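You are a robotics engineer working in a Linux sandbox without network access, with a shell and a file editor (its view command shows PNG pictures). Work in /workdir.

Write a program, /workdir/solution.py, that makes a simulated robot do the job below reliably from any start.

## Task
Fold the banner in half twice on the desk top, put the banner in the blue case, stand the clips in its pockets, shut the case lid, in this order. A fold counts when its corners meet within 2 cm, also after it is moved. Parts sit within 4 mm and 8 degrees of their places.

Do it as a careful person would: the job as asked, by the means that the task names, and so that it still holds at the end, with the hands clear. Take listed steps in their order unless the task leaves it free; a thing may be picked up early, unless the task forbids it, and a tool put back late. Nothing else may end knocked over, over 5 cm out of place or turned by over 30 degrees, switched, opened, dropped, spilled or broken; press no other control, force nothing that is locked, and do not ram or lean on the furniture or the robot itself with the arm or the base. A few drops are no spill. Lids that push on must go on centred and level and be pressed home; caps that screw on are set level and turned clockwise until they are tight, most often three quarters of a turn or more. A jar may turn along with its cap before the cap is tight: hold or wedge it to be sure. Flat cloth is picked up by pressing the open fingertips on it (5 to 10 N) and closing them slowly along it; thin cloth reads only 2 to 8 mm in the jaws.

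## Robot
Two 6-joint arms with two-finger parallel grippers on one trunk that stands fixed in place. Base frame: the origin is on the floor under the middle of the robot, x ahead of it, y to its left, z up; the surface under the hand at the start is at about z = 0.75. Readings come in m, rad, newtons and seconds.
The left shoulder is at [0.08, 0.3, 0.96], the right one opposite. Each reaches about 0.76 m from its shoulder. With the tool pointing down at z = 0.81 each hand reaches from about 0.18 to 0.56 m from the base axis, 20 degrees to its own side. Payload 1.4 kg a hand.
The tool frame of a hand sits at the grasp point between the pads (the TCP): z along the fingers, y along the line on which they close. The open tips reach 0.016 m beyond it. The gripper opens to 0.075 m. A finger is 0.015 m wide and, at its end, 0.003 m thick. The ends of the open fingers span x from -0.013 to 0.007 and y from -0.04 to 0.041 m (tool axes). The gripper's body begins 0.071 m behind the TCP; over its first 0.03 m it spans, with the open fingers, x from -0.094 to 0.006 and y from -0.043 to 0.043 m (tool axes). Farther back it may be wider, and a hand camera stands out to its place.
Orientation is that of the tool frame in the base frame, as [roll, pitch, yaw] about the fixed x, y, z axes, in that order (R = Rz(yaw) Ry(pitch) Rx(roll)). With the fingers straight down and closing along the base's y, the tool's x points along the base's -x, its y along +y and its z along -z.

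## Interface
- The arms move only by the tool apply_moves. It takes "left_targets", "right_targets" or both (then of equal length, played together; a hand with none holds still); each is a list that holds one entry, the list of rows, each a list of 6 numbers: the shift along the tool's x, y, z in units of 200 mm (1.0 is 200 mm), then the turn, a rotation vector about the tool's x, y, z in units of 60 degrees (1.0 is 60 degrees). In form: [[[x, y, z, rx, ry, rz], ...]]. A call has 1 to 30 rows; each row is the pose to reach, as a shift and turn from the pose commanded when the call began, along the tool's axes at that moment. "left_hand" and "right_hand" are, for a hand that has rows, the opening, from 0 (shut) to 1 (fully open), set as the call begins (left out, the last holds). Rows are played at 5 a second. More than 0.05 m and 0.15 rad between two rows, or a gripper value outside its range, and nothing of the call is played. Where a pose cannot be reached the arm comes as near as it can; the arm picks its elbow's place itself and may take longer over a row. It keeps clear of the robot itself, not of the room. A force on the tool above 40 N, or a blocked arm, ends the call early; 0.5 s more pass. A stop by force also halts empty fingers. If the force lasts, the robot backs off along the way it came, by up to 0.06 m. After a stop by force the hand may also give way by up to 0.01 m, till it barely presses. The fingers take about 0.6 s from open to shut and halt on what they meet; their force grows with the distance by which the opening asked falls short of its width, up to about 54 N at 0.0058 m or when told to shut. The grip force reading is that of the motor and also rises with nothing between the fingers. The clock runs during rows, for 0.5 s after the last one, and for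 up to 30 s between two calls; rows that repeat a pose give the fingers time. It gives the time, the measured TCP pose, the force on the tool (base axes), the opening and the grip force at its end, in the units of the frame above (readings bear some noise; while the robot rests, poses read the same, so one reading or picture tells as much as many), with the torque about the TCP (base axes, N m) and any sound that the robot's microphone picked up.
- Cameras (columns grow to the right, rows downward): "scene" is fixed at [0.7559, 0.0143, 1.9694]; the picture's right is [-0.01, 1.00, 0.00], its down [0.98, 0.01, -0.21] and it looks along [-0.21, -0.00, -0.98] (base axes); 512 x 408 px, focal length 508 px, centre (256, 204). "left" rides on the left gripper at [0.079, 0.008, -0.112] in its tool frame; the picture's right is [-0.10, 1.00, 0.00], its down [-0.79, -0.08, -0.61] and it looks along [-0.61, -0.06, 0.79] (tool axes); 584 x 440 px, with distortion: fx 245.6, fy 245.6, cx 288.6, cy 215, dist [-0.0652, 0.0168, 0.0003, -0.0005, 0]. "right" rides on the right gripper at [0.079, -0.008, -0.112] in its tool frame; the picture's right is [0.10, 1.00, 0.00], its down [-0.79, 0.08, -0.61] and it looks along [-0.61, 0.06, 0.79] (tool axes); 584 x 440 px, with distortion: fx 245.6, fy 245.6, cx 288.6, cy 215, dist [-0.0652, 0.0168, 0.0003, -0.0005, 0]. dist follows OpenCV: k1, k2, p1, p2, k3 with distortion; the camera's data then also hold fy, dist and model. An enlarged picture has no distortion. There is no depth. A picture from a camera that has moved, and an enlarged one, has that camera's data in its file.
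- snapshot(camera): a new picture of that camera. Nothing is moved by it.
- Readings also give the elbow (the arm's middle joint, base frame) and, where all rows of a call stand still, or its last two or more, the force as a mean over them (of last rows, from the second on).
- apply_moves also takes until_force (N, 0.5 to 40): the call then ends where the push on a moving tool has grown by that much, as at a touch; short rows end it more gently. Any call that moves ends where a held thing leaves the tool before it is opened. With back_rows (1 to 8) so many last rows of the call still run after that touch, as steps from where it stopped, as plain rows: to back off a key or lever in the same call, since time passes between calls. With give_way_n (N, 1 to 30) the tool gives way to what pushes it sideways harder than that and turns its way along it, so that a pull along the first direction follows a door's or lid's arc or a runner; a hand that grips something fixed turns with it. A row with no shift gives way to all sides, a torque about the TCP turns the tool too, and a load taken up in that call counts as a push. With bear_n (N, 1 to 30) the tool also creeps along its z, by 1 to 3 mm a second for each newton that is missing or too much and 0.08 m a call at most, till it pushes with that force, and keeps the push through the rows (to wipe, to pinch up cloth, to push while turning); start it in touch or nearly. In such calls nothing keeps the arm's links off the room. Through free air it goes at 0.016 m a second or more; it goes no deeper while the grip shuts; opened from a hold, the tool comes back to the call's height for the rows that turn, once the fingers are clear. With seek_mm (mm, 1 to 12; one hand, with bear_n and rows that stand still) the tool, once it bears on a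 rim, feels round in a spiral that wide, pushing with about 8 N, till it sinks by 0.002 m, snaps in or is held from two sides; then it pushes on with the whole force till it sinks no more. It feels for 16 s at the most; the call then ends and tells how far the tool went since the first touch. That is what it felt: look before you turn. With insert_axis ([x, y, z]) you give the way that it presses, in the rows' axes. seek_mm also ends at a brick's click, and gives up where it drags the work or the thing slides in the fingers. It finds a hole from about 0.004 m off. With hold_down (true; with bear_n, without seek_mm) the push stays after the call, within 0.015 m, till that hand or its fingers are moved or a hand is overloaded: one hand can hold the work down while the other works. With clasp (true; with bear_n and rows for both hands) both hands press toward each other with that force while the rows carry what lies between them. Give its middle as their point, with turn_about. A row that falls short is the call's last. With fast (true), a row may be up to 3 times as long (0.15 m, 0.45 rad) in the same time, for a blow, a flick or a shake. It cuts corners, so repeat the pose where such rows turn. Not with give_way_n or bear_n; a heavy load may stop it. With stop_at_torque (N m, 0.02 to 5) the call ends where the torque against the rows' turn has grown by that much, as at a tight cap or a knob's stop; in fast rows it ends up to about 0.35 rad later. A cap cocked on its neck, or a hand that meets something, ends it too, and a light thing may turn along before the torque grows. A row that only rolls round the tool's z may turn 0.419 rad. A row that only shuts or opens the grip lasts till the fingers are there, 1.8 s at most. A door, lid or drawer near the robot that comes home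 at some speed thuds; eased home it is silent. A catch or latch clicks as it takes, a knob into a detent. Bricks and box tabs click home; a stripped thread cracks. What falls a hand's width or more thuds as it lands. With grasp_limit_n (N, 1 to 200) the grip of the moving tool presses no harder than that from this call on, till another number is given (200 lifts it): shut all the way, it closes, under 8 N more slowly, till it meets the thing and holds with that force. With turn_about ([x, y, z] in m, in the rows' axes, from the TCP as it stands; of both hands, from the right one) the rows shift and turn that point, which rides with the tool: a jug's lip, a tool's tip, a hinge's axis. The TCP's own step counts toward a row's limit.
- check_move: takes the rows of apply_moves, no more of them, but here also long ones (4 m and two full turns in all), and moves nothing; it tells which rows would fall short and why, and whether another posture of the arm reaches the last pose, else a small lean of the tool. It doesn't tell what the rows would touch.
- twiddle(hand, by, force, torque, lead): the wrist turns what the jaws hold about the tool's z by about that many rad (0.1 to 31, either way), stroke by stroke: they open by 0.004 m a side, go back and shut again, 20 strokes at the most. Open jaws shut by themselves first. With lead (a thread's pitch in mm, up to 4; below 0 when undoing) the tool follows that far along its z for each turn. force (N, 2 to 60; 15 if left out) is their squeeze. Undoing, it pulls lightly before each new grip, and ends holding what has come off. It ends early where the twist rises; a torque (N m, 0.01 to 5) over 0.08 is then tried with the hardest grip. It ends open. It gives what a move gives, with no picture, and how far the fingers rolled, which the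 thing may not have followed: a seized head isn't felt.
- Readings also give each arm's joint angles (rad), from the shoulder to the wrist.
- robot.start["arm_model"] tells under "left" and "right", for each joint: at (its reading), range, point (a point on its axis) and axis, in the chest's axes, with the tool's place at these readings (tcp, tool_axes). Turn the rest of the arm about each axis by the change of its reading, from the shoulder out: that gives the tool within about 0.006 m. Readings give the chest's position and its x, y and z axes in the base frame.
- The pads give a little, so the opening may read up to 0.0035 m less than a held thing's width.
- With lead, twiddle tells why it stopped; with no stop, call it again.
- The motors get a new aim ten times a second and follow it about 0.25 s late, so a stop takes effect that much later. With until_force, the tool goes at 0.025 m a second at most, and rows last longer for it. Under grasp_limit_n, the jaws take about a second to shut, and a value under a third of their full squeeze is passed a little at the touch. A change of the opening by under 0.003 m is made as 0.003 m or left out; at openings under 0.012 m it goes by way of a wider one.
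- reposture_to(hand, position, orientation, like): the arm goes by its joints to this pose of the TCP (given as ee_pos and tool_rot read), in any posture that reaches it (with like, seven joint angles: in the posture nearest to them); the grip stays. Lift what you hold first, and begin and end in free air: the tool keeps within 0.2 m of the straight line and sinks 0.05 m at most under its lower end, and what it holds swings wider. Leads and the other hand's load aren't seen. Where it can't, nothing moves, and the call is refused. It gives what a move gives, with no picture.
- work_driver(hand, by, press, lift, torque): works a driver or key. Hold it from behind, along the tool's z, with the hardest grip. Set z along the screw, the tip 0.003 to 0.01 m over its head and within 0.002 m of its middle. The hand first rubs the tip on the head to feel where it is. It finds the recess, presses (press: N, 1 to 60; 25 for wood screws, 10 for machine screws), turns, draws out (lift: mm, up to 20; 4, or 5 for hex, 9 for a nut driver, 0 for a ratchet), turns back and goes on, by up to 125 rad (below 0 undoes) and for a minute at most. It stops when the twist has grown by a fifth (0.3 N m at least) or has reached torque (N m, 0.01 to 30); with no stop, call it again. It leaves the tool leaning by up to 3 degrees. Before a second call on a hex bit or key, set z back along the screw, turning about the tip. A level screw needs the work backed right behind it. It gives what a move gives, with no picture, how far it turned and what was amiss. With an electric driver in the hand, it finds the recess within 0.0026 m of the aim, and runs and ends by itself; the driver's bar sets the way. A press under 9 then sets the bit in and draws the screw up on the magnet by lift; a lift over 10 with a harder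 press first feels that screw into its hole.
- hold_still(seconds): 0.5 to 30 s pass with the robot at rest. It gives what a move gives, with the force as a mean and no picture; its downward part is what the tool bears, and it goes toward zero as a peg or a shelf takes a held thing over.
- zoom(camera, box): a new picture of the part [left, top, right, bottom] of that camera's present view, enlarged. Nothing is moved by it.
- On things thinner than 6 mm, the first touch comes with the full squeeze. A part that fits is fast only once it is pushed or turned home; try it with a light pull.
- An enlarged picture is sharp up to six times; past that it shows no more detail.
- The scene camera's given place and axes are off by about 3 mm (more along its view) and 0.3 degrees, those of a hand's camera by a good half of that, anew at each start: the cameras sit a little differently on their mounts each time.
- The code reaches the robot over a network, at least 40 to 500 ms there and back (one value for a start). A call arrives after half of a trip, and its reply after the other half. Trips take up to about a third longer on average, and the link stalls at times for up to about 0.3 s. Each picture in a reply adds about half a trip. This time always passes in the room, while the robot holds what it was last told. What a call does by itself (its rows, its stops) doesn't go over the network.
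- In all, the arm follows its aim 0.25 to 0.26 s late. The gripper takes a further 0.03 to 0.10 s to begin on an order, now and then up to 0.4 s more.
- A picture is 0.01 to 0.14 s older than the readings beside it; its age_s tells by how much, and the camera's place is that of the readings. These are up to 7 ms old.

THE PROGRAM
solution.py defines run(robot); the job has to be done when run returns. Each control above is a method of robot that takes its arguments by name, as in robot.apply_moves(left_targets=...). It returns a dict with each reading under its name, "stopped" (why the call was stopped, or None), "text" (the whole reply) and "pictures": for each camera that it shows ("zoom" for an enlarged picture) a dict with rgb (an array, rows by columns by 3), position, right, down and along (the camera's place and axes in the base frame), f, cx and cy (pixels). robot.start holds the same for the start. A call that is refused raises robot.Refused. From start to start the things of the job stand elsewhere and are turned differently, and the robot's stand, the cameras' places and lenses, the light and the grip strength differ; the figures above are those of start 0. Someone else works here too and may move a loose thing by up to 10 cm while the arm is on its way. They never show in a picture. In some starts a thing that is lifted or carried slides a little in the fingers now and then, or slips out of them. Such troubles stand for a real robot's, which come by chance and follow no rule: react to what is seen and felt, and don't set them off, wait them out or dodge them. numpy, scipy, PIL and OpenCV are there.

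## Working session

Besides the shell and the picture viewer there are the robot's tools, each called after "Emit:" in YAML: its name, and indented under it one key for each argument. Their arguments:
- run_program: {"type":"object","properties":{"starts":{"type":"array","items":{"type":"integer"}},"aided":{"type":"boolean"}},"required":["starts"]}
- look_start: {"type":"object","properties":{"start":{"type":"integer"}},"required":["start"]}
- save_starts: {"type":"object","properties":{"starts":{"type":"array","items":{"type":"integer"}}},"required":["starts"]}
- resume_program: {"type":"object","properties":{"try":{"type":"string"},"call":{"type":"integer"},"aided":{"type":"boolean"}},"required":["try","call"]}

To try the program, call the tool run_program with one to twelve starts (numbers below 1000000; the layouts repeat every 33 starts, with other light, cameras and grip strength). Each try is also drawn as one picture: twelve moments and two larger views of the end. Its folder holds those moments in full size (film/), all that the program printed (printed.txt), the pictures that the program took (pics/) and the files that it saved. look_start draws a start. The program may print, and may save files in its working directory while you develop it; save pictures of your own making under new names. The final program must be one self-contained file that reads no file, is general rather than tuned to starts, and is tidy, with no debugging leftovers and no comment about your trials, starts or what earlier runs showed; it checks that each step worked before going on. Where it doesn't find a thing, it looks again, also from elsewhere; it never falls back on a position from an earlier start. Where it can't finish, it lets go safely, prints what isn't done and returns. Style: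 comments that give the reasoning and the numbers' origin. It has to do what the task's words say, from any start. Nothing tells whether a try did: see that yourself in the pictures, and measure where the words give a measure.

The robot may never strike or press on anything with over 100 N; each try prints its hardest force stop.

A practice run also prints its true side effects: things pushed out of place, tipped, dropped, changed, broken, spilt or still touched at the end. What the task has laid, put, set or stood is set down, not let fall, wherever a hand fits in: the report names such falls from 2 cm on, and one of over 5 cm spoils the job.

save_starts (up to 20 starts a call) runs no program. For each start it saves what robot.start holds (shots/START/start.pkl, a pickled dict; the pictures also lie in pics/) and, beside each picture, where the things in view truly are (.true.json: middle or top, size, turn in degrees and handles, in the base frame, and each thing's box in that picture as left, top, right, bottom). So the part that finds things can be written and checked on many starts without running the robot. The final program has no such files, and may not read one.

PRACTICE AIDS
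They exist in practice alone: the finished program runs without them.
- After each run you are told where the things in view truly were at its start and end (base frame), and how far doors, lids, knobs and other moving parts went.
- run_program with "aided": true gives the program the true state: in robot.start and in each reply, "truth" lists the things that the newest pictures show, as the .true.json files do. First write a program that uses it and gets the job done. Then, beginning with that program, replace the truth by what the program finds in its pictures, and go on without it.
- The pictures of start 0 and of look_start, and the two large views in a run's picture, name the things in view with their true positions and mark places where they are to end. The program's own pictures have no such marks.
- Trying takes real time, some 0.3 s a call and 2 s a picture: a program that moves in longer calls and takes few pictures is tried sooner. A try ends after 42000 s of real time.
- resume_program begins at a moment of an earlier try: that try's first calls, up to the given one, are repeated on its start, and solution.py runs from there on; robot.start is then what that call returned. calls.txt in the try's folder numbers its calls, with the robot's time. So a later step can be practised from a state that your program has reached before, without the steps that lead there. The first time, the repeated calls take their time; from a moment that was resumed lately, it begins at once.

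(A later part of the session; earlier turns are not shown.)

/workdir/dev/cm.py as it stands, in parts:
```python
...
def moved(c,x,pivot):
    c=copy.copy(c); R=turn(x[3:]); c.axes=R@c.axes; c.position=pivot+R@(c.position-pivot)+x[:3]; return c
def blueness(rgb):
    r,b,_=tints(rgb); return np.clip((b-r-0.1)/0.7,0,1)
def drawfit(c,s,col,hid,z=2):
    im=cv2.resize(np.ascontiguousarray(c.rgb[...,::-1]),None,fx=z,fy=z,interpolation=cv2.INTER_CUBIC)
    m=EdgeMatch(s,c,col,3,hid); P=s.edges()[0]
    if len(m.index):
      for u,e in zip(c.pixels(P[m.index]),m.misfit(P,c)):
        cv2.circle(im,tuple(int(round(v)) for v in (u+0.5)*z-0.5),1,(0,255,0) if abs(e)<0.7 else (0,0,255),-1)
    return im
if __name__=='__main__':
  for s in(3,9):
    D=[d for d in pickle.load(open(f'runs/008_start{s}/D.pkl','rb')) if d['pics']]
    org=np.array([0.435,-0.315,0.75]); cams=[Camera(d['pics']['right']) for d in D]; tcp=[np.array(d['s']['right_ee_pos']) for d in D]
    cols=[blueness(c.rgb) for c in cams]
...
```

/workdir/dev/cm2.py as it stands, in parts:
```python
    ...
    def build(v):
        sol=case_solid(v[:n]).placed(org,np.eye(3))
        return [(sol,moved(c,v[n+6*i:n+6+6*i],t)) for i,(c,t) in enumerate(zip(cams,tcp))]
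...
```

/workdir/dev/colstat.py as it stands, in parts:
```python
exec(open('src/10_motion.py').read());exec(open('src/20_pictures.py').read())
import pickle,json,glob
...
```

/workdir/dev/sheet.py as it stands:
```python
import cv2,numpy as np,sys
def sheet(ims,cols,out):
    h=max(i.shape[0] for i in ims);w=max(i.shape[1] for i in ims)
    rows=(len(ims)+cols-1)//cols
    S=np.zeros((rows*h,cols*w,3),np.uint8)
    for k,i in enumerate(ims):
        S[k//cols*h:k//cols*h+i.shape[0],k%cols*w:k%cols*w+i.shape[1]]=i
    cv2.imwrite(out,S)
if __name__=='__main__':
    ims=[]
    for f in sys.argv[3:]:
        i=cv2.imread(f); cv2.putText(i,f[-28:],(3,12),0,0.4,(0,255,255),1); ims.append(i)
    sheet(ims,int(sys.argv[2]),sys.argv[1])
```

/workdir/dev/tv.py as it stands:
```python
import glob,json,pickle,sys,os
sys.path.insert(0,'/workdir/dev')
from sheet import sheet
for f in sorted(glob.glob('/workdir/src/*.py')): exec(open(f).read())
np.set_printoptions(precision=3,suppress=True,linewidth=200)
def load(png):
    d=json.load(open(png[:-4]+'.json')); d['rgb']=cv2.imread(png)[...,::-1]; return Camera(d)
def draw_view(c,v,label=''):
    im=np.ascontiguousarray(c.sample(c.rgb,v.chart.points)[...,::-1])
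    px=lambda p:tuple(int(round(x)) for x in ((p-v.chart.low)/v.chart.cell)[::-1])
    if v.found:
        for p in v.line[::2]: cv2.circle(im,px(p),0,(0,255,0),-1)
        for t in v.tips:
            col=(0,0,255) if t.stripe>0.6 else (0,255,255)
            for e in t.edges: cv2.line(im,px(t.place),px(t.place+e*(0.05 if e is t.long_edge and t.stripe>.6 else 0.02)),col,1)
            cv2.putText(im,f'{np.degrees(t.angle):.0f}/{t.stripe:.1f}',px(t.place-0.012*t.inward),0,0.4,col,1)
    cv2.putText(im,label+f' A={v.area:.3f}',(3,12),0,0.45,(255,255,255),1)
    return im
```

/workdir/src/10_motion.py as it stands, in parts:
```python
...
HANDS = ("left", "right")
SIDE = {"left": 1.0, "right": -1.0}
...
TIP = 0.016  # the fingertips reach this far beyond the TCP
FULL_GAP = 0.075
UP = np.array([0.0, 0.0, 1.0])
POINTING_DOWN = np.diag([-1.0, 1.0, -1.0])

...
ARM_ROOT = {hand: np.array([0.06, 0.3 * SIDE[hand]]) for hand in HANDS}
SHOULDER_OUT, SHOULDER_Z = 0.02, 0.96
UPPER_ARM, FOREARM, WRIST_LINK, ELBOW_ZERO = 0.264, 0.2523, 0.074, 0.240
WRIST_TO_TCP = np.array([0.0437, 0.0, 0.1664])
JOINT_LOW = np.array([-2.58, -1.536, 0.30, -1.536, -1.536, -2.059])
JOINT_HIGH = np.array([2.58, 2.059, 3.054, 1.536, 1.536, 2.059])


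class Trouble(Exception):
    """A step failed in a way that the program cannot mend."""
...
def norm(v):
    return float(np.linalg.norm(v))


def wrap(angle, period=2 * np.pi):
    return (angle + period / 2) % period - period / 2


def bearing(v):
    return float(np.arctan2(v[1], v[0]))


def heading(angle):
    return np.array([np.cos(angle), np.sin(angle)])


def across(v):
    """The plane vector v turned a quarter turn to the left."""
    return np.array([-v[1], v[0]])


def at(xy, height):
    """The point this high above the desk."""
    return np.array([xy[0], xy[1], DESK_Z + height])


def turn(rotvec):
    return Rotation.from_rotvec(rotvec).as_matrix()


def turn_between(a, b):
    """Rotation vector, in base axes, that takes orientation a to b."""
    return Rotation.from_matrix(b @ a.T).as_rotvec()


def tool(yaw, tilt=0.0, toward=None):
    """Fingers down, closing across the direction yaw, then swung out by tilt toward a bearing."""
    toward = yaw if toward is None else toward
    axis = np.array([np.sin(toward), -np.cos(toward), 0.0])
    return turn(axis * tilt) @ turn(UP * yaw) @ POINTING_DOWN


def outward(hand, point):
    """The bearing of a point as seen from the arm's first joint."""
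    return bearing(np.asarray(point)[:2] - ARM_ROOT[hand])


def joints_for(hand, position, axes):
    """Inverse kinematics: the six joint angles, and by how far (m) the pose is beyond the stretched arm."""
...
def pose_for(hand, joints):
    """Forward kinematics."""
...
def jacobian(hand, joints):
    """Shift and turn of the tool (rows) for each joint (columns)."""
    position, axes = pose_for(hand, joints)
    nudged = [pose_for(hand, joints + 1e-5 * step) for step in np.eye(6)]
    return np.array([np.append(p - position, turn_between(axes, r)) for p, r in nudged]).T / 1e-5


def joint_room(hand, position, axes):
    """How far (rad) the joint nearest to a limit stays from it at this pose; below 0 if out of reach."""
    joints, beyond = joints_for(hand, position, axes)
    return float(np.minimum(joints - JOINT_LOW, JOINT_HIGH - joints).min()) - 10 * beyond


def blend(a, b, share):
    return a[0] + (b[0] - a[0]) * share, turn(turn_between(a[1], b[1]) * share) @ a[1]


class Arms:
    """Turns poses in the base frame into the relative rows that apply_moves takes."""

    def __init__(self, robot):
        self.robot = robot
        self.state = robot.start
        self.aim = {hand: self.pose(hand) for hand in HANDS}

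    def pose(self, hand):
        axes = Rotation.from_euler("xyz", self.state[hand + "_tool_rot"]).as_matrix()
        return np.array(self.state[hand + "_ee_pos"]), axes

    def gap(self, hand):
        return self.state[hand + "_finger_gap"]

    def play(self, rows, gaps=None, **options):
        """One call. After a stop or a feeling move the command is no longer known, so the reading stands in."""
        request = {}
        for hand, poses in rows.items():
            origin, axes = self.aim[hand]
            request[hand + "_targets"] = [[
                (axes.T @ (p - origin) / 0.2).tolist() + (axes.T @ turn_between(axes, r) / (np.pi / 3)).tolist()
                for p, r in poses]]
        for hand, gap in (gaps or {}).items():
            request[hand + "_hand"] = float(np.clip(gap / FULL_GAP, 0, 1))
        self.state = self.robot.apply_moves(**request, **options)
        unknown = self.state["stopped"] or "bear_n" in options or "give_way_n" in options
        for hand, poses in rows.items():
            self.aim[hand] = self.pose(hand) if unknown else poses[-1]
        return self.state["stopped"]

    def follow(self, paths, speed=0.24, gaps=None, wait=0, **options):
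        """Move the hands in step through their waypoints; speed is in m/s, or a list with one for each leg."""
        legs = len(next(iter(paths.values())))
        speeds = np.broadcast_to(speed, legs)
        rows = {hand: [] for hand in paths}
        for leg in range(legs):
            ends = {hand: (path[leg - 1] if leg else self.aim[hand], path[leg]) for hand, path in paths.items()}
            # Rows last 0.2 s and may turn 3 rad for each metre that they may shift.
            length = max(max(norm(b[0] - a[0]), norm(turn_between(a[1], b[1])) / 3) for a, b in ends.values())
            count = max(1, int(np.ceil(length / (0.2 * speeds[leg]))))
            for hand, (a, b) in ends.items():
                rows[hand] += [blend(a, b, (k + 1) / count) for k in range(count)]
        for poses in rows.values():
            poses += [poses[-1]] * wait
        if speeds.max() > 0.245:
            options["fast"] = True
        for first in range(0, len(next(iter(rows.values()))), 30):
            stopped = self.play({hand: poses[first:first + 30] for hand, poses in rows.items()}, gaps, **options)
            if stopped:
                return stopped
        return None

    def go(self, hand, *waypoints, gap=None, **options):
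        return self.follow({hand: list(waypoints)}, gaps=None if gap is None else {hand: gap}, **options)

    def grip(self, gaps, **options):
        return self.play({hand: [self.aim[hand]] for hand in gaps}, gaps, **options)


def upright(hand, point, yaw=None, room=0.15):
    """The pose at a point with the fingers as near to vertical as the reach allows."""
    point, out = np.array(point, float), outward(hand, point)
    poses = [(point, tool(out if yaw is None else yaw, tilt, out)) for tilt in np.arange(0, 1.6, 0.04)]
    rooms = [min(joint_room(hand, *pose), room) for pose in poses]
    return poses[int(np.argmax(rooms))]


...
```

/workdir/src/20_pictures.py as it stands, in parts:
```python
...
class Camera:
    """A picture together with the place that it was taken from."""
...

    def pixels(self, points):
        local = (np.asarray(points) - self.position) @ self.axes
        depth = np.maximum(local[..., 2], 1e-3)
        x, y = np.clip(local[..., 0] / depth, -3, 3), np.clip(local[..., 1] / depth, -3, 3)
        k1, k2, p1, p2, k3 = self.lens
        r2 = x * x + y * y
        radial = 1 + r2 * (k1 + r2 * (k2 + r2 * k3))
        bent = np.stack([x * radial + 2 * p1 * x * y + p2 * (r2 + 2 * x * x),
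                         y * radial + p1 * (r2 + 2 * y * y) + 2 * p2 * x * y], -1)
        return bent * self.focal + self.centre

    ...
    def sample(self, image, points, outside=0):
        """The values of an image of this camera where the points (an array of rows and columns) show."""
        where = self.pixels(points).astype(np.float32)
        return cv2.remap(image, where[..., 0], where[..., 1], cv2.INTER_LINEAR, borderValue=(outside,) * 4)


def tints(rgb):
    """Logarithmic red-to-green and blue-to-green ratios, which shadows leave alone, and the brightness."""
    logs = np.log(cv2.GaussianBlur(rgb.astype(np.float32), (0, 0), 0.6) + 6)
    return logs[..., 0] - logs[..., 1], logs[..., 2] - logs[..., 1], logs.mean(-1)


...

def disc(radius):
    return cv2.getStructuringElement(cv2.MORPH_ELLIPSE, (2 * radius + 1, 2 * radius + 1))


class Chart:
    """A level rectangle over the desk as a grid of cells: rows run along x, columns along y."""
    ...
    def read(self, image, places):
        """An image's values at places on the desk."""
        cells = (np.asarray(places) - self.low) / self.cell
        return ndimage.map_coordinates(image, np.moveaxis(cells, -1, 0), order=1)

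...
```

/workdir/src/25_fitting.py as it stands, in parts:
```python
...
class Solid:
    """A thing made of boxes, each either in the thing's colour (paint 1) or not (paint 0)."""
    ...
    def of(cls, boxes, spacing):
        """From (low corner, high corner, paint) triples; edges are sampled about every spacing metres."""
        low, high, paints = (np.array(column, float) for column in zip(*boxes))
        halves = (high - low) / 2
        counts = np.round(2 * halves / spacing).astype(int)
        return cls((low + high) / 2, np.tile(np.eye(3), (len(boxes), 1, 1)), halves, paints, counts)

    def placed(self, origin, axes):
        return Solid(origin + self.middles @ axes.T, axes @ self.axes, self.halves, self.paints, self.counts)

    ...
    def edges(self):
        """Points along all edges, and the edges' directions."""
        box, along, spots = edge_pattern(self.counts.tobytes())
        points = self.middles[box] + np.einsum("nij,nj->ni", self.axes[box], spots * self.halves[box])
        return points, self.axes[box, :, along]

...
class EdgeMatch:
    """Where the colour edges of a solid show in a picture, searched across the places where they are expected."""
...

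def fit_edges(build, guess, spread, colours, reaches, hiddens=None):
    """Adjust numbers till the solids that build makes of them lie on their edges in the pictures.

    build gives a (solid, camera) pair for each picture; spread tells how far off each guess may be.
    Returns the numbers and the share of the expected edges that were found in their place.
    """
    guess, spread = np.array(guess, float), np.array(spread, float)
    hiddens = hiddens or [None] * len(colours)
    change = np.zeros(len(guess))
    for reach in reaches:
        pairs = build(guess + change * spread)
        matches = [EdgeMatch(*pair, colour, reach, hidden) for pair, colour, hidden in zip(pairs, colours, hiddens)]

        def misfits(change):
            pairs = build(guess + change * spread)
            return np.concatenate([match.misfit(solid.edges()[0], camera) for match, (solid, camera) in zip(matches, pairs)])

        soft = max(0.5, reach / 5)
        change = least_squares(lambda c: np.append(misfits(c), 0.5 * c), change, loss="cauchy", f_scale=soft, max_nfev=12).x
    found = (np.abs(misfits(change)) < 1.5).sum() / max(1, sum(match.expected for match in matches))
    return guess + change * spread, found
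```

```bash
cd /workdir && python3 - <<'E'
s=open('src/10_motion.py').read()
head=s[:s.index('class Arms:')]
tail=s[s.index('def upright('):]
head=head.replace('''JOINT_HIGH = np.array([2.58, 2.059, 3.054, 1.536, 1.536, 2.059])
''','''JOINT_HIGH = np.array([2.58, 2.059, 3.054, 1.536, 1.536, 2.059])
# Friction stops each joint short of its command; this is four fifths of that angle, so as not to overshoot.
JOINT_DRAG = np.radians([0.25, 1.0, 0.8, 0.6, 0.35, 0.6])
''')
arms='''class Arms:
    """Moves the hands to true poses in the base frame, making up for the joints' zero errors and friction."""

    def __init__(self, robot):
        self.robot = robot
        self.state = robot.start
        self.zero_error = {hand: np.zeros(6) for hand in HANDS}
        self.sent, self.aim, self.lead = {}, {}, {}
        for hand in HANDS:
            self.take_reading_as_aim(hand)

    def reading(self, hand):
        axes = Rotation.from_euler("xyz", self.state[hand + "_tool_rot"]).as_matrix()
        return np.array(self.state[hand + "_ee_pos"]), axes

    def joints(self, hand):
        return joints_for(hand, *self.reading(hand))[0] + self.zero_error[hand]

    def pose(self, hand):
        return pose_for(hand, self.joints(hand))

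    def gap(self, hand):
        return self.state[hand + "_finger_gap"]

    def take_reading_as_aim(self, hand):
        self.sent[hand], self.aim[hand], self.lead[hand] = self.reading(hand), self.pose(hand), np.zeros(6)

    def _commands(self, hand, poses):
        """The poses to ask for: each joint's command leads by its drag in the direction in which it moves."""
        commands, before = [], joints_for(hand, *self.aim[hand])[0]
        for pose in poses:
            joints, lead = joints_for(hand, *pose)[0], self.lead[hand]
            self.lead[hand] = np.clip(lead + 3 * (joints - before), np.minimum(lead, -JOINT_DRAG), np.maximum(lead, JOINT_DRAG))
            commands.append(pose_for(hand, np.clip(joints + self.lead[hand] - self.zero_error[hand], JOINT_LOW, JOINT_HIGH)))
            before = joints
        return commands

    def play(self, rows, gaps=None, **options):
        """One call of apply_moves. Returns why it was stopped, if it was."""
        commands = {hand: self._commands(hand, poses) for hand, poses in rows.items()}
        for hand, poses in commands.items():
            origin, axes = self.sent[hand]
            options[hand + "_targets"] = [[
                (axes.T @ (p - origin) / 0.2).tolist() + (axes.T @ turn_between(axes, r) / (np.pi / 3)).tolist()
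                for p, r in poses]]
            if max(map(stride, [self.sent[hand]] + poses, poses)) > 0.049:
                options["fast"] = True
        for hand, gap in (gaps or {}).items():
            options[hand + "_hand"] = float(np.clip(gap / FULL_GAP, 0, 1))
        self.state = self.robot.apply_moves(**options)
        for hand, poses in rows.items():
            if self.state["stopped"]:
                self.take_reading_as_aim(hand)
            else:
                self.sent[hand], self.aim[hand] = commands[hand][-1], poses[-1]
        return self.state["stopped"]

    def follow(self, paths, speed=0.2, gaps=None, wait=0, **options):
        """Move the hands in step through their waypoints; speed is in m/s, or a list with one for each leg."""
        legs = len(next(iter(paths.values())))
        rows = {hand: [] for hand in paths}
        for leg, pace in enumerate(np.broadcast_to(speed, legs)):
            ends = {hand: (path[leg - 1] if leg else self.aim[hand], path[leg]) for hand, path in paths.items()}
            count = max(1, int(np.ceil(max(stride(*pair) for pair in ends.values()) / (ROW_TIME * pace))))
            for hand, pair in ends.items():
                rows[hand] += [within_reach(hand, blend(*pair, (k + 1) / count)) for k in range(count)]
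        for poses in rows.values():
            poses += [poses[-1]] * wait
        for first in range(0, len(next(iter(rows.values()))), 30):
            stopped = self.play({hand: poses[first:first + 30] for hand, poses in rows.items()}, gaps, **options)
            if stopped:
                return stopped
        return None

    def go(self, hand, *waypoints, gap=None, **options):
        return self.follow({hand: list(waypoints)}, gaps=None if gap is None else {hand: gap}, **options)

    def grip(self, gaps, **options):
        return self.play({hand: [self.aim[hand]] for hand in gaps}, gaps, **options)

    def settle(self, hands, tolerance=0.001, tries=4):
        """Nudge the joints' commands till the hands, which must be free of contact, rest at their aims."""
        for _ in range(tries):
            off = [hand for hand in hands if stride(self.pose(hand), self.aim[hand]) > tolerance]
            if not off:
                return
            for hand in off:
                miss = joints_for(hand, *self.aim[hand])[0] - self.joints(hand)
                way = np.sign(miss)
                # A joint sticks till its command is a whole drag ahead; what it already has of that counts.
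                lead = way * np.maximum(way * (self.lead[hand] + miss), 0.8 * JOINT_DRAG)
                self.lead[hand] = np.where(np.abs(miss) > 0.001, lead, self.lead[hand])
            self.play({hand: [self.aim[hand]] for hand in off})
'''
extra='''def stride(a, b):
    """The distance between two poses; as in a row's limits, 3 rad count as a metre."""
    return max(norm(b[0] - a[0]), norm(turn_between(a[1], b[1])) / 3)


def within_reach(hand, pose):
    """The pose, with the fingers swung outward as far as it takes to keep the joints off their limits."""
    point, axes = pose
    out = outward(hand, point)
    for tilt in np.arange(0, 1.0, 0.03):
        leaning = turn(np.append(-across(heading(out)), 0) * tilt) @ axes
        if joint_room(hand, point, leaning) > 0.05:
            return point, leaning
    return pose


'''
head=head.replace('FULL_GAP = 0.075\n','FULL_GAP = 0.075\nROW_TIME = 0.2\n')
open('src/10_motion.py','w').write(head+extra+tail+'\n\n'+arms)

s=open('src/25_fitting.py').read()
s=s.replace('''    Returns the numbers and the share of the expected edges that were found in their place.
''','''    Returns the numbers, their covariance and the share of the expected edges that were found in their place.
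''')
s=s[:s.index('def fit_edges')]+'''def fit_edges(build, guess, spread, colour, reaches, hidden=None):
    """Adjust numbers till the (solid, camera) pair that build makes of them fits the edges in the picture.

    spread tells how far off each guess may be. Returns the numbers, their covariance,
    and the share of the expected edges that were found in their place.
    """
    guess, spread = np.array(guess, float), np.array(spread, float)
    change = np.zeros(len(guess))

    def misfit(change):
        solid, camera = build(guess + change * spread)
        return match.misfit(solid.edges()[0], camera)

    for reach in reaches:
        match = EdgeMatch(*build(guess + change * spread), colour, reach, hidden)
        best = least_squares(lambda c: np.append(misfit(c), 0.5 * c), change, loss="cauchy",
                             f_scale=max(0.5, reach / 5), max_nfev=10)
        change = best.x
    # Neighbouring edge points err alike, so each counts as if it were off by two pixels.
    covariance = np.linalg.inv(best.jac.T @ best.jac / 2**2 + np.eye(len(guess))) * np.outer(spread, spread)
    return guess + change * spread, covariance, (np.abs(misfit(change)) < 1.5).sum() / max(match.expected, 12)
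'''
open('src/25_fitting.py','w').write(s)

s=open('src/20_pictures.py').read()
s=s.replace('''    def pixels(self, points):''','''    def moved(self, change, pivot):
        """This camera shifted by change[:3] and turned about the pivot by change[3:]."""
        camera, spin = copy(self), turn(change[3:])
        camera.position, camera.axes = pivot + spin @ (self.position - pivot) + change[:3], spin @ self.axes
        return camera

    def pixels(self, points):''')
s=s.replace('''def disc(radius):''','''def blueness(rgb):
    """1 on the case, about a half on the banner and 0 on the desk, grey things and clips."""
    red, blue, _ = tints(rgb)
    return np.clip((blue - red - 0.1) / 0.7, 0, 1)


def orangeness(rgb):
    """1 on the clips and 0 on the desk."""
    red, blue, _ = tints(rgb)
    return np.clip((red - blue - 0.55) / 0.6, 0, 1)


def disc(radius):''')
open('src/20_pictures.py','w').write(s)
E
sed -i '1i from copy import copy' src/10_motion.py
cat > src/27_models.py <<'E'
# ---------------------------------------------------------------------------------------------
# The case and the clips
# ---------------------------------------------------------------------------------------------

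# The case's own frame lies on the desk under its middle, with x toward the hinge.
# The sizes were measured by fitting these boxes to pictures from many sides.
CASE_HALF, CASE_INSIDE, CASE_RIM, CASE_FLOOR = 0.128, 0.125, 0.044, 0.004
FRAME_TOP, DIVIDER_X = 0.015, (-0.0676, -0.0625)
POCKET_X, POCKET_YS, POCKET_HALF = -0.0963, (-0.09, -0.03, 0.03, 0.09), np.array([0.0138, 0.0212])
HINGE = np.array([0.131, 0.0, 0.046])
LID_OPEN = np.radians(105)


def case_body():
    """Walls, floor and the grey frame; the rounded corners are left out, and the pockets count as level with the frame."""
    outer, inner, end, foot = CASE_HALF, CASE_INSIDE, CASE_HALF - 0.006, 0.007
    boxes = [([-inner, -inner, 0.002], [inner, inner, CASE_FLOOR], 1),
             ([DIVIDER_X[0], -inner, 0.003], [DIVIDER_X[1], inner, FRAME_TOP + 0.002], 1)]
    for near, far in ((-outer, -inner), (inner, outer)):
        boxes += [([near, -end, foot], [far, end, CASE_RIM], 1), ([-end, near, foot], [end, far, CASE_RIM], 1)]
    front, back = POCKET_X - POCKET_HALF[0], POCKET_X + POCKET_HALF[0]
    boxes += [([-inner, -inner, 0.003], [front, inner, FRAME_TOP], 0), ([back, -inner, 0.003], [DIVIDER_X[0], inner, FRAME_TOP], 0)]
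    cuts = [-inner] + [y + side * POCKET_HALF[1] for y in POCKET_YS for side in (-1, 1)] + [inner]
    boxes += [([front, cuts[k], 0.003], [back, cuts[k + 1], FRAME_TOP], k % 2) for k in range(len(cuts) - 1)]
    return Solid.of(boxes, 0.007)


CASE_BODY = case_body()
# The lid as it lies when shut, seen from the hinge.
CASE_LID = Solid.of([([-0.259, -0.128, -0.002], [-0.003, 0.128, 0.002], 1)], 0.007)


def yawed(yaw):
    return turn(UP * yaw)


class Case:
    """Where the case stands and how far its lid is open."""

    def __init__(self, x, y, yaw, lid=LID_OPEN):
        self.place, self.yaw, self.lid = np.array([x, y]), yaw, lid

    def point(self, local):
        return at(self.place, 0) + np.asarray(local) @ yawed(self.yaw).T

    def local(self, points):
        return (np.asarray(points) - at(self.place, 0)) @ yawed(self.yaw)

    def solid(self):
        return (CASE_BODY + CASE_LID.placed(HINGE, turn([0, self.lid, 0]))).placed(at(self.place, 0), yawed(self.yaw))
E
cat > src/40_eyes.py <<'E'
# ---------------------------------------------------------------------------------------------
# Looking
# ---------------------------------------------------------------------------------------------

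# Drawn back and aside, the hands hide least of the desk from the scene camera.
PARKED = {hand: (np.array([0.16, 0.5 * SIDE[hand], 1.0]), tool(0.9 * SIDE[hand])) for hand in HANDS}


def fill_hull(mask, pixels):
    cv2.fillConvexPoly(mask, cv2.convexHull(np.clip(pixels, -4000, 4000).round().astype(np.int32)), 1)


def box_corners(low, high):
    return np.array(list(product(*zip(low, high))))


class Eyes:
    """Takes pictures with the cameras' true places, and keeps track of the case."""

    def __init__(self, robot, arms):
        self.robot, self.arms = robot, arms
        self.overview = Camera(robot.start["pictures"]["scene"])
        self.scene_error = np.zeros(6)
        self.mount_error = {hand: np.zeros(6) for hand in HANDS}
        self.case = None

    def scene(self, points=None):
        """A picture of the scene camera, enlarged to just hold the given points."""
        if points is None:
            camera = Camera(self.robot.snapshot(camera="scene")["pictures"]["scene"])
        else:
            pixels, size = self.overview.pixels(points), np.array(self.overview.rgb.shape[1::-1])
            low = np.clip(np.floor(pixels.min(0)) - 3, 0, size - 20)
            high = np.clip(np.ceil(pixels.max(0)) + 4, low + 20, size)
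            camera = Camera(self.robot.zoom(camera="scene", box=[int(v) for v in (*low, *high)])["pictures"]["zoom"])
        camera = camera.moved(self.scene_error, self.overview.position)
        camera.hidden = self._behind_arms(camera, HANDS)
        return camera

    def from_hand(self, hand):
        arms = self.arms
        arms.state = self.robot.snapshot(camera=hand)
        camera = Camera(arms.state["pictures"][hand])
        (read_at, read_axes), (point, axes) = arms.reading(hand), arms.pose(hand)
        camera = camera.moved(np.append(point - read_at, turn_between(read_axes, axes)), read_at)
        camera = camera.moved((self.mount_error[hand].reshape(2, 3) @ axes.T).ravel(), point)
        # The outline of fingers and gripper, traced in a picture and taken back into the tool's axes.
        mask = np.zeros(camera.rgb.shape[:2], np.uint8)
        finger = np.array([[0.007, 0, 0.017], [0.007, 0.004, 0.017], [-0.005, 0.016, -0.015], [-0.028, 0.06, -0.038],
                           [-0.045, 0.05, -0.055], [-0.045, 0, -0.04]]) + [0, arms.gap(hand) / 2, 0]
        body = np.array([[x, y, z] for x, z in ((-0.03, -0.038), (-0.06, -0.13)) for y in (-0.075, 0.075)])
        for part in (finger, finger * [1, -1, 1], body):
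            fill_hull(mask, camera.pixels(point + part @ axes.T))
        camera.hidden = cv2.dilate(mask, disc(3)) > 0
        return camera

    def _behind_arms(self, camera, hands):
        """The pixels that the arms may hide, from generous boxes round their links."""
        mask = np.zeros(camera.rgb.shape[:2], np.uint8)
        cube = box_corners([-1] * 3, [1] * 3)
        for hand in hands:
            point, axes = self.arms.pose(hand)
            chain = [np.append(ARM_ROOT[hand], SHOULDER_Z), np.array(self.arms.state[hand + "_elbow"]),
                     point - axes @ (WRIST_TO_TCP + [0, 0, WRIST_LINK]), point - axes @ (WRIST_TO_TCP - [0, 0, 0.05])]
            for start, end in zip(chain, chain[1:]):
                fill_hull(mask, camera.pixels(np.vstack([start + 0.04 * cube, end + 0.04 * cube])))
            half = self.arms.gap(hand) / 2
            fingers = np.vstack([box_corners([-0.013, -half - 0.004, 0], [0.007, half + 0.004, TIP]),
                                 box_corners([-0.085, -0.06, -0.11], [0.006, 0.06, -0.06])])
            for part in (fingers, box_corners([0, -0.03, -0.16], [0.105, 0.03, -0.09])):
                fill_hull(mask, camera.pixels(point + part @ axes.T))
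        return mask > 0

    def find_case(self):
        """Look for the case all over the desk, and fit it in an enlarged picture. The hands should be parked."""
        camera = self.scene()
        chart = Chart([0.05, -0.9], [0.9, 0.5], 0.025, 0.005)
        seen = camera.sample(np.where(camera.hidden, 0, blueness(camera.rgb) - 0.5).astype(np.float32), chart.points)
        # From above it is a blue square with a half grey band, and bare desk on all sides but the lid's.
        offsets = np.stack(np.meshgrid(*[np.arange(-0.22, 0.221, 0.005)] * 2, indexing="ij"), -1)
        finds = []
        for yaw in np.radians(np.arange(-40, 41, 8)):
            x, y = np.moveaxis(offsets @ yawed(yaw)[:2, :2], -1, 0)
            inside = np.maximum(abs(x), abs(y)) < CASE_HALF
            ring = (np.maximum(abs(x), abs(y)) < CASE_HALF + 0.035) & ~inside & (x < 0.06)
            pattern = 1.0 * (inside & (x > DIVIDER_X[0])) - 1.5 * ring - 0.3 * (inside & (x < DIVIDER_X[0]))
            score = cv2.filter2D(seen, -1, pattern.astype(np.float32), borderType=cv2.BORDER_CONSTANT)
            finds.append((score.max(), *chart.points.reshape(-1, 3)[score.argmax(), :2], yaw))
        guess = max(finds)[1:]
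        camera = self.scene(Case(*guess).point(box_corners([-0.17, -0.17, 0], [0.17, 0.17, 0.05])))
        fits = [fit_edges(lambda v: (Case(*v).solid(), camera), np.add(guess, [shift, 0, 0]), [0.03, 0.03, 0.2],
                          blueness(camera.rgb), (24, 14, 7, 3), camera.hidden) for shift in (-0.02, 0, 0.02)]
        numbers, _, found = max(fits, key=lambda fit: fit[2])
        if found > 0.4:
            self.case = Case(*numbers)
        return found > 0.4

    def register(self, camera, pivot, spread, reaches):
        """How a camera has to be shifted and turned to see the case where it stands."""
        solid = self.case.solid()
        return fit_edges(lambda change: (solid, camera.moved(change, pivot)), np.zeros(6), spread,
                         blueness(camera.rgb), reaches, camera.hidden)
E
cat > src/45_calibration.py <<'E'
# ---------------------------------------------------------------------------------------------
# Calibration: the hands lie several degrees from where they read, almost wholly through zero errors
# of the joints. A few looks at the case from each hand tell these, and the cameras' own errors.
# ---------------------------------------------------------------------------------------------

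# Places of the TCP in the case's frame and the spots looked at: near ones first, all well above banner and clips.
VIEWPOINTS = {
    "right": [([-0.11, 0.0, 0.16], [-0.03, 0.0, 0.0]), ([-0.03, -0.12, 0.14], [-0.02, 0.0, 0.0]),
              ([-0.08, 0.27, 0.16], [-0.02, 0.0, 0.0])],
    "left": [([-0.12, 0.22, 0.17], [-0.02, 0.0, 0.0]), ([0.03, 0.3, 0.17], [0.0, 0.0, 0.0]),
             ([-0.12, 0.46, 0.2], [0.0, 0.0, 0.0])],
}


def looking_pose(hand, point, target):
    """A pose at the point whose camera has the target in the half of its picture that the fingers leave free."""
    way = target - point - UP * 0.11
    yaw = bearing(way)
    out = outward(hand, point)
    yaw = out + np.clip(wrap(yaw - out), -1.6, 1.6)
    tilt = max(0.0, np.arctan2(norm(way[:2]) + 0.08, -way[2]) - 0.35)
    return within_reach(hand, (point, tool(yaw, min(tilt, 0.8))))


class Calibration:
    """A linear least-squares estimate of the case's place, the scene camera's error and each arm's errors."""

    SHIFT_AND_TURN = np.repeat([1.0, 0.0], 3), np.repeat([0.0, 1.0], 3)

    def __init__(self, eyes):
        self.eyes, self.case = eyes, eyes.case
        mount = [0.0017] * 3 + [0.003] * 3
        spread = np.concatenate([[0.03, 0.03, 0.05], [0.003] * 3 + [0.005] * 3, [0.035] * 6, mount, [0.035] * 6, mount])
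        self.normal, self.pull = np.diag(spread**-2.0), np.zeros(len(spread))
        self.slots = {"scene": slice(3, 9), "left": slice(9, 21), "right": slice(21, 33)}
        self.errors = np.zeros(len(spread))

    def add(self, name, effect, pivot, change, covariance):
        """Take in that a camera, as now corrected, still needed this change to fit the case."""
        rows = np.zeros((6, len(self.errors)))
        rows[:, self.slots[name]] = effect
        rows[:2, :2] = -np.eye(2)
        rows[:, 2] = -np.array([*across(pivot[:2] - self.case.place), 0, 0, 0, 1])
        weighted = rows.T @ np.linalg.inv(covariance)
        self.normal += weighted @ rows
        self.pull += weighted @ (change + rows @ self.errors)
        self.errors = np.linalg.solve(self.normal, self.pull)
        eyes = self.eyes
        eyes.case = Case(*self.case.place + self.errors[:2], self.case.yaw + self.errors[2])
        eyes.scene_error = self.errors[self.slots["scene"]]
        for hand in HANDS:
            zero_error, eyes.mount_error[hand] = self.errors[self.slots[hand]].reshape(2, 6)
            eyes.arms.set_zero_error(hand, zero_error)

    def add_scene(self):
        eyes = self.eyes
        camera = eyes.scene(eyes.case.point(box_corners([-0.15, -0.15, 0], [0.2, 0.15, 0.1])))
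        change, covariance, found = eyes.register(camera, camera.position, [0.02] * 6, (6, 3), )
        log('cal scene', (change[:3]*1000).round(1), np.degrees(change[3:]).round(2), round(found, 2))
        if found > 0.4:
            self.add("scene", np.eye(6), camera.position, change, covariance)

    def add_view(self, hand, first):
        """Returns whether the case was made out."""
        eyes, arms = self.eyes, self.eyes.arms
        camera, (point, axes) = eyes.from_hand(hand), arms.pose(hand)
        # Before the first view is in, the picture may be thirty pixels off: several guesses are followed up.
        guesses = [np.zeros(6)]
        if first:
            guesses += [np.append(np.zeros(3), 0.06 * sign * axis) for axis in camera.axes.T for sign in (1, -1)]
        for guess in guesses:
            change, covariance, found = eyes.register(camera.moved(guess, point), point, [0.015] * 3 + [0.08] * 3,
                                                      (24, 14, 8, 4, 3) if first else (10, 6, 4, 3))
            log('cal', hand, (change[:3]*1000).round(1), np.degrees(change[3:]+guess[3:]).round(2), round(found, 2))
            if found > 0.6:
                effect = jacobian(hand, arms.joints(hand))
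                # Backlash, largest in the first joint, makes each posture a little different.
                play = effect @ np.diag(np.array([0.006, 0.003, 0.003, 0.003, 0.003, 0.003])**2) @ effect.T
                self.add(hand, np.hstack([effect, np.kron(np.eye(2), axes)]), point, change + guess, covariance + play)
                return True
        return False


def calibrate(eyes):
    arms = eyes.arms
    calibration = Calibration(eyes)
    calibration.add_scene()
    for hand in ("right", "left"):
        seen = 0
        for place, target in VIEWPOINTS[hand]:
            arms.go(hand, looking_pose(hand, eyes.case.point(place), eyes.case.point(target)), gap=0.0, speed=0.4, wait=1)
            seen += calibration.add_view(hand, seen == 0)
        arms.go(hand, PARKED[hand], speed=0.4)
E
python3 - <<'E'
s=open('/workdir/src/10_motion.py').read()
s=s.replace('''    def take_reading_as_aim(self, hand):''','''    def set_zero_error(self, hand, zero_error):
        self.aim[hand] = pose_for(hand, joints_for(hand, *self.aim[hand])[0] + zero_error - self.zero_error[hand])
        self.zero_error[hand] = zero_error

    def take_reading_as_aim(self, hand):''')
open('/workdir/src/10_motion.py','w').write(s)
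s=open('/workdir/src/45_calibration.py').read()
s=s.replace("    SHIFT_AND_TURN = np.repeat([1.0, 0.0], 3), np.repeat([0.0, 1.0], 3)\n\n","")
open('/workdir/src/45_calibration.py','w').write(s)
E
cat > dev/t2.py <<'E'
exec(open('dev/tv.py').read())
def log(*a): print(*a)
import time
class FakeRobot:
    def __init__(s,n): s.start=pickle.load(open(f'shots/{n}/start.pkl','rb'))
    def snapshot(s,camera): return s.start
    def zoom(s,camera,box):
        p=dict(s.start['pictures']['scene']); k=min(512/(box[2]-box[0]),408/(box[3]-box[1]))
        p['rgb']=cv2.resize(p['rgb'][box[1]:box[3],box[0]:box[2]],None,fx=k,fy=k,interpolation=cv2.INTER_CUBIC); p['f']*=k; p['cx']=(p['cx']-box[0])*k; p['cy']=(p['cy']-box[1])*k
        return dict(pictures=dict(zoom=p))
def tint_mask(c):
    im=c.rgb[...,::-1].copy(); e=cv2.morphologyEx(c.hidden.astype(np.uint8),cv2.MORPH_GRADIENT,disc(1))>0; im[e]=(0,0,255); return im
if __name__=='__main__':
  fs=[]
  for n in range(33):
    r=FakeRobot(n); a=Arms(r); e=Eyes(r,a); t=time.time(); ok=e.find_case()
    T=[t for t in json.load(open(f'shots/{n}/pics/000_scene.true.json'))['things'] if t['name']=='blue case']
    print(n,ok,ok and T and ((e.case.place-T[0]['centre'][:2])*1000).round(1),ok and round(np.degrees(e.case.yaw),1),round(time.time()-t,1),end=' | ')
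    if n in(0,5,13):
        for k,c in enumerate((e.scene(),e.from_hand('left'),e.from_hand('right'))): f=f'v/d/m{n}_{k}.png'; cv2.imwrite(f,tint_mask(c)); fs.append(f)
  os.system('python3 dev/sheet.py v/a.png 3 '+' '.join(fs))
E
python3 dev/t2.py
```

```text
0 False False False 0.4 | 1 True [-1.  6.] 1.7 0.3 | 2 False False False 0.3 | 3 False False False 0.3 | 4 True [ 3.8 -3.3] -0.0 0.3 | 5 False False False 0.3 | 6 True [ 2.7 -4.7] 0.5 0.3 | 7 False False False 0.3 | 8 False False False 0.3 | 9 False False False 0.3 | 10 True [-0.6  5. ] -0.0 0.3 | 11 False False False 0.3 | 12 False False False 0.3 | 13 True [-8.1 -0.6] 0.1 0.3 | 14 False False False 0.3 | 15 False False False 0.3 | 16 True [-2.3  2.8] 0.2 0.3 | 17 False False False 0.3 | 18 True [-0.9 -4.3] 0.1 0.3 | 19 False False False 0.3 | 20 False False False 0.3 | 21 False False False 0.3 | 22 True [-1.1  1. ] 0.1 0.3 | 23 False False False 0.3 | 24 True [0.3 4.7] 0.6 0.3 | 25 False False False 0.3 | 26 False False False 0.3 | 27 False False False 0.3 | 28 False False False 0.3 | 29 False False False 0.3 | 30 False False False 0.3 | 31 False False False 0.3 | 32 False False False 0.3 | 
```

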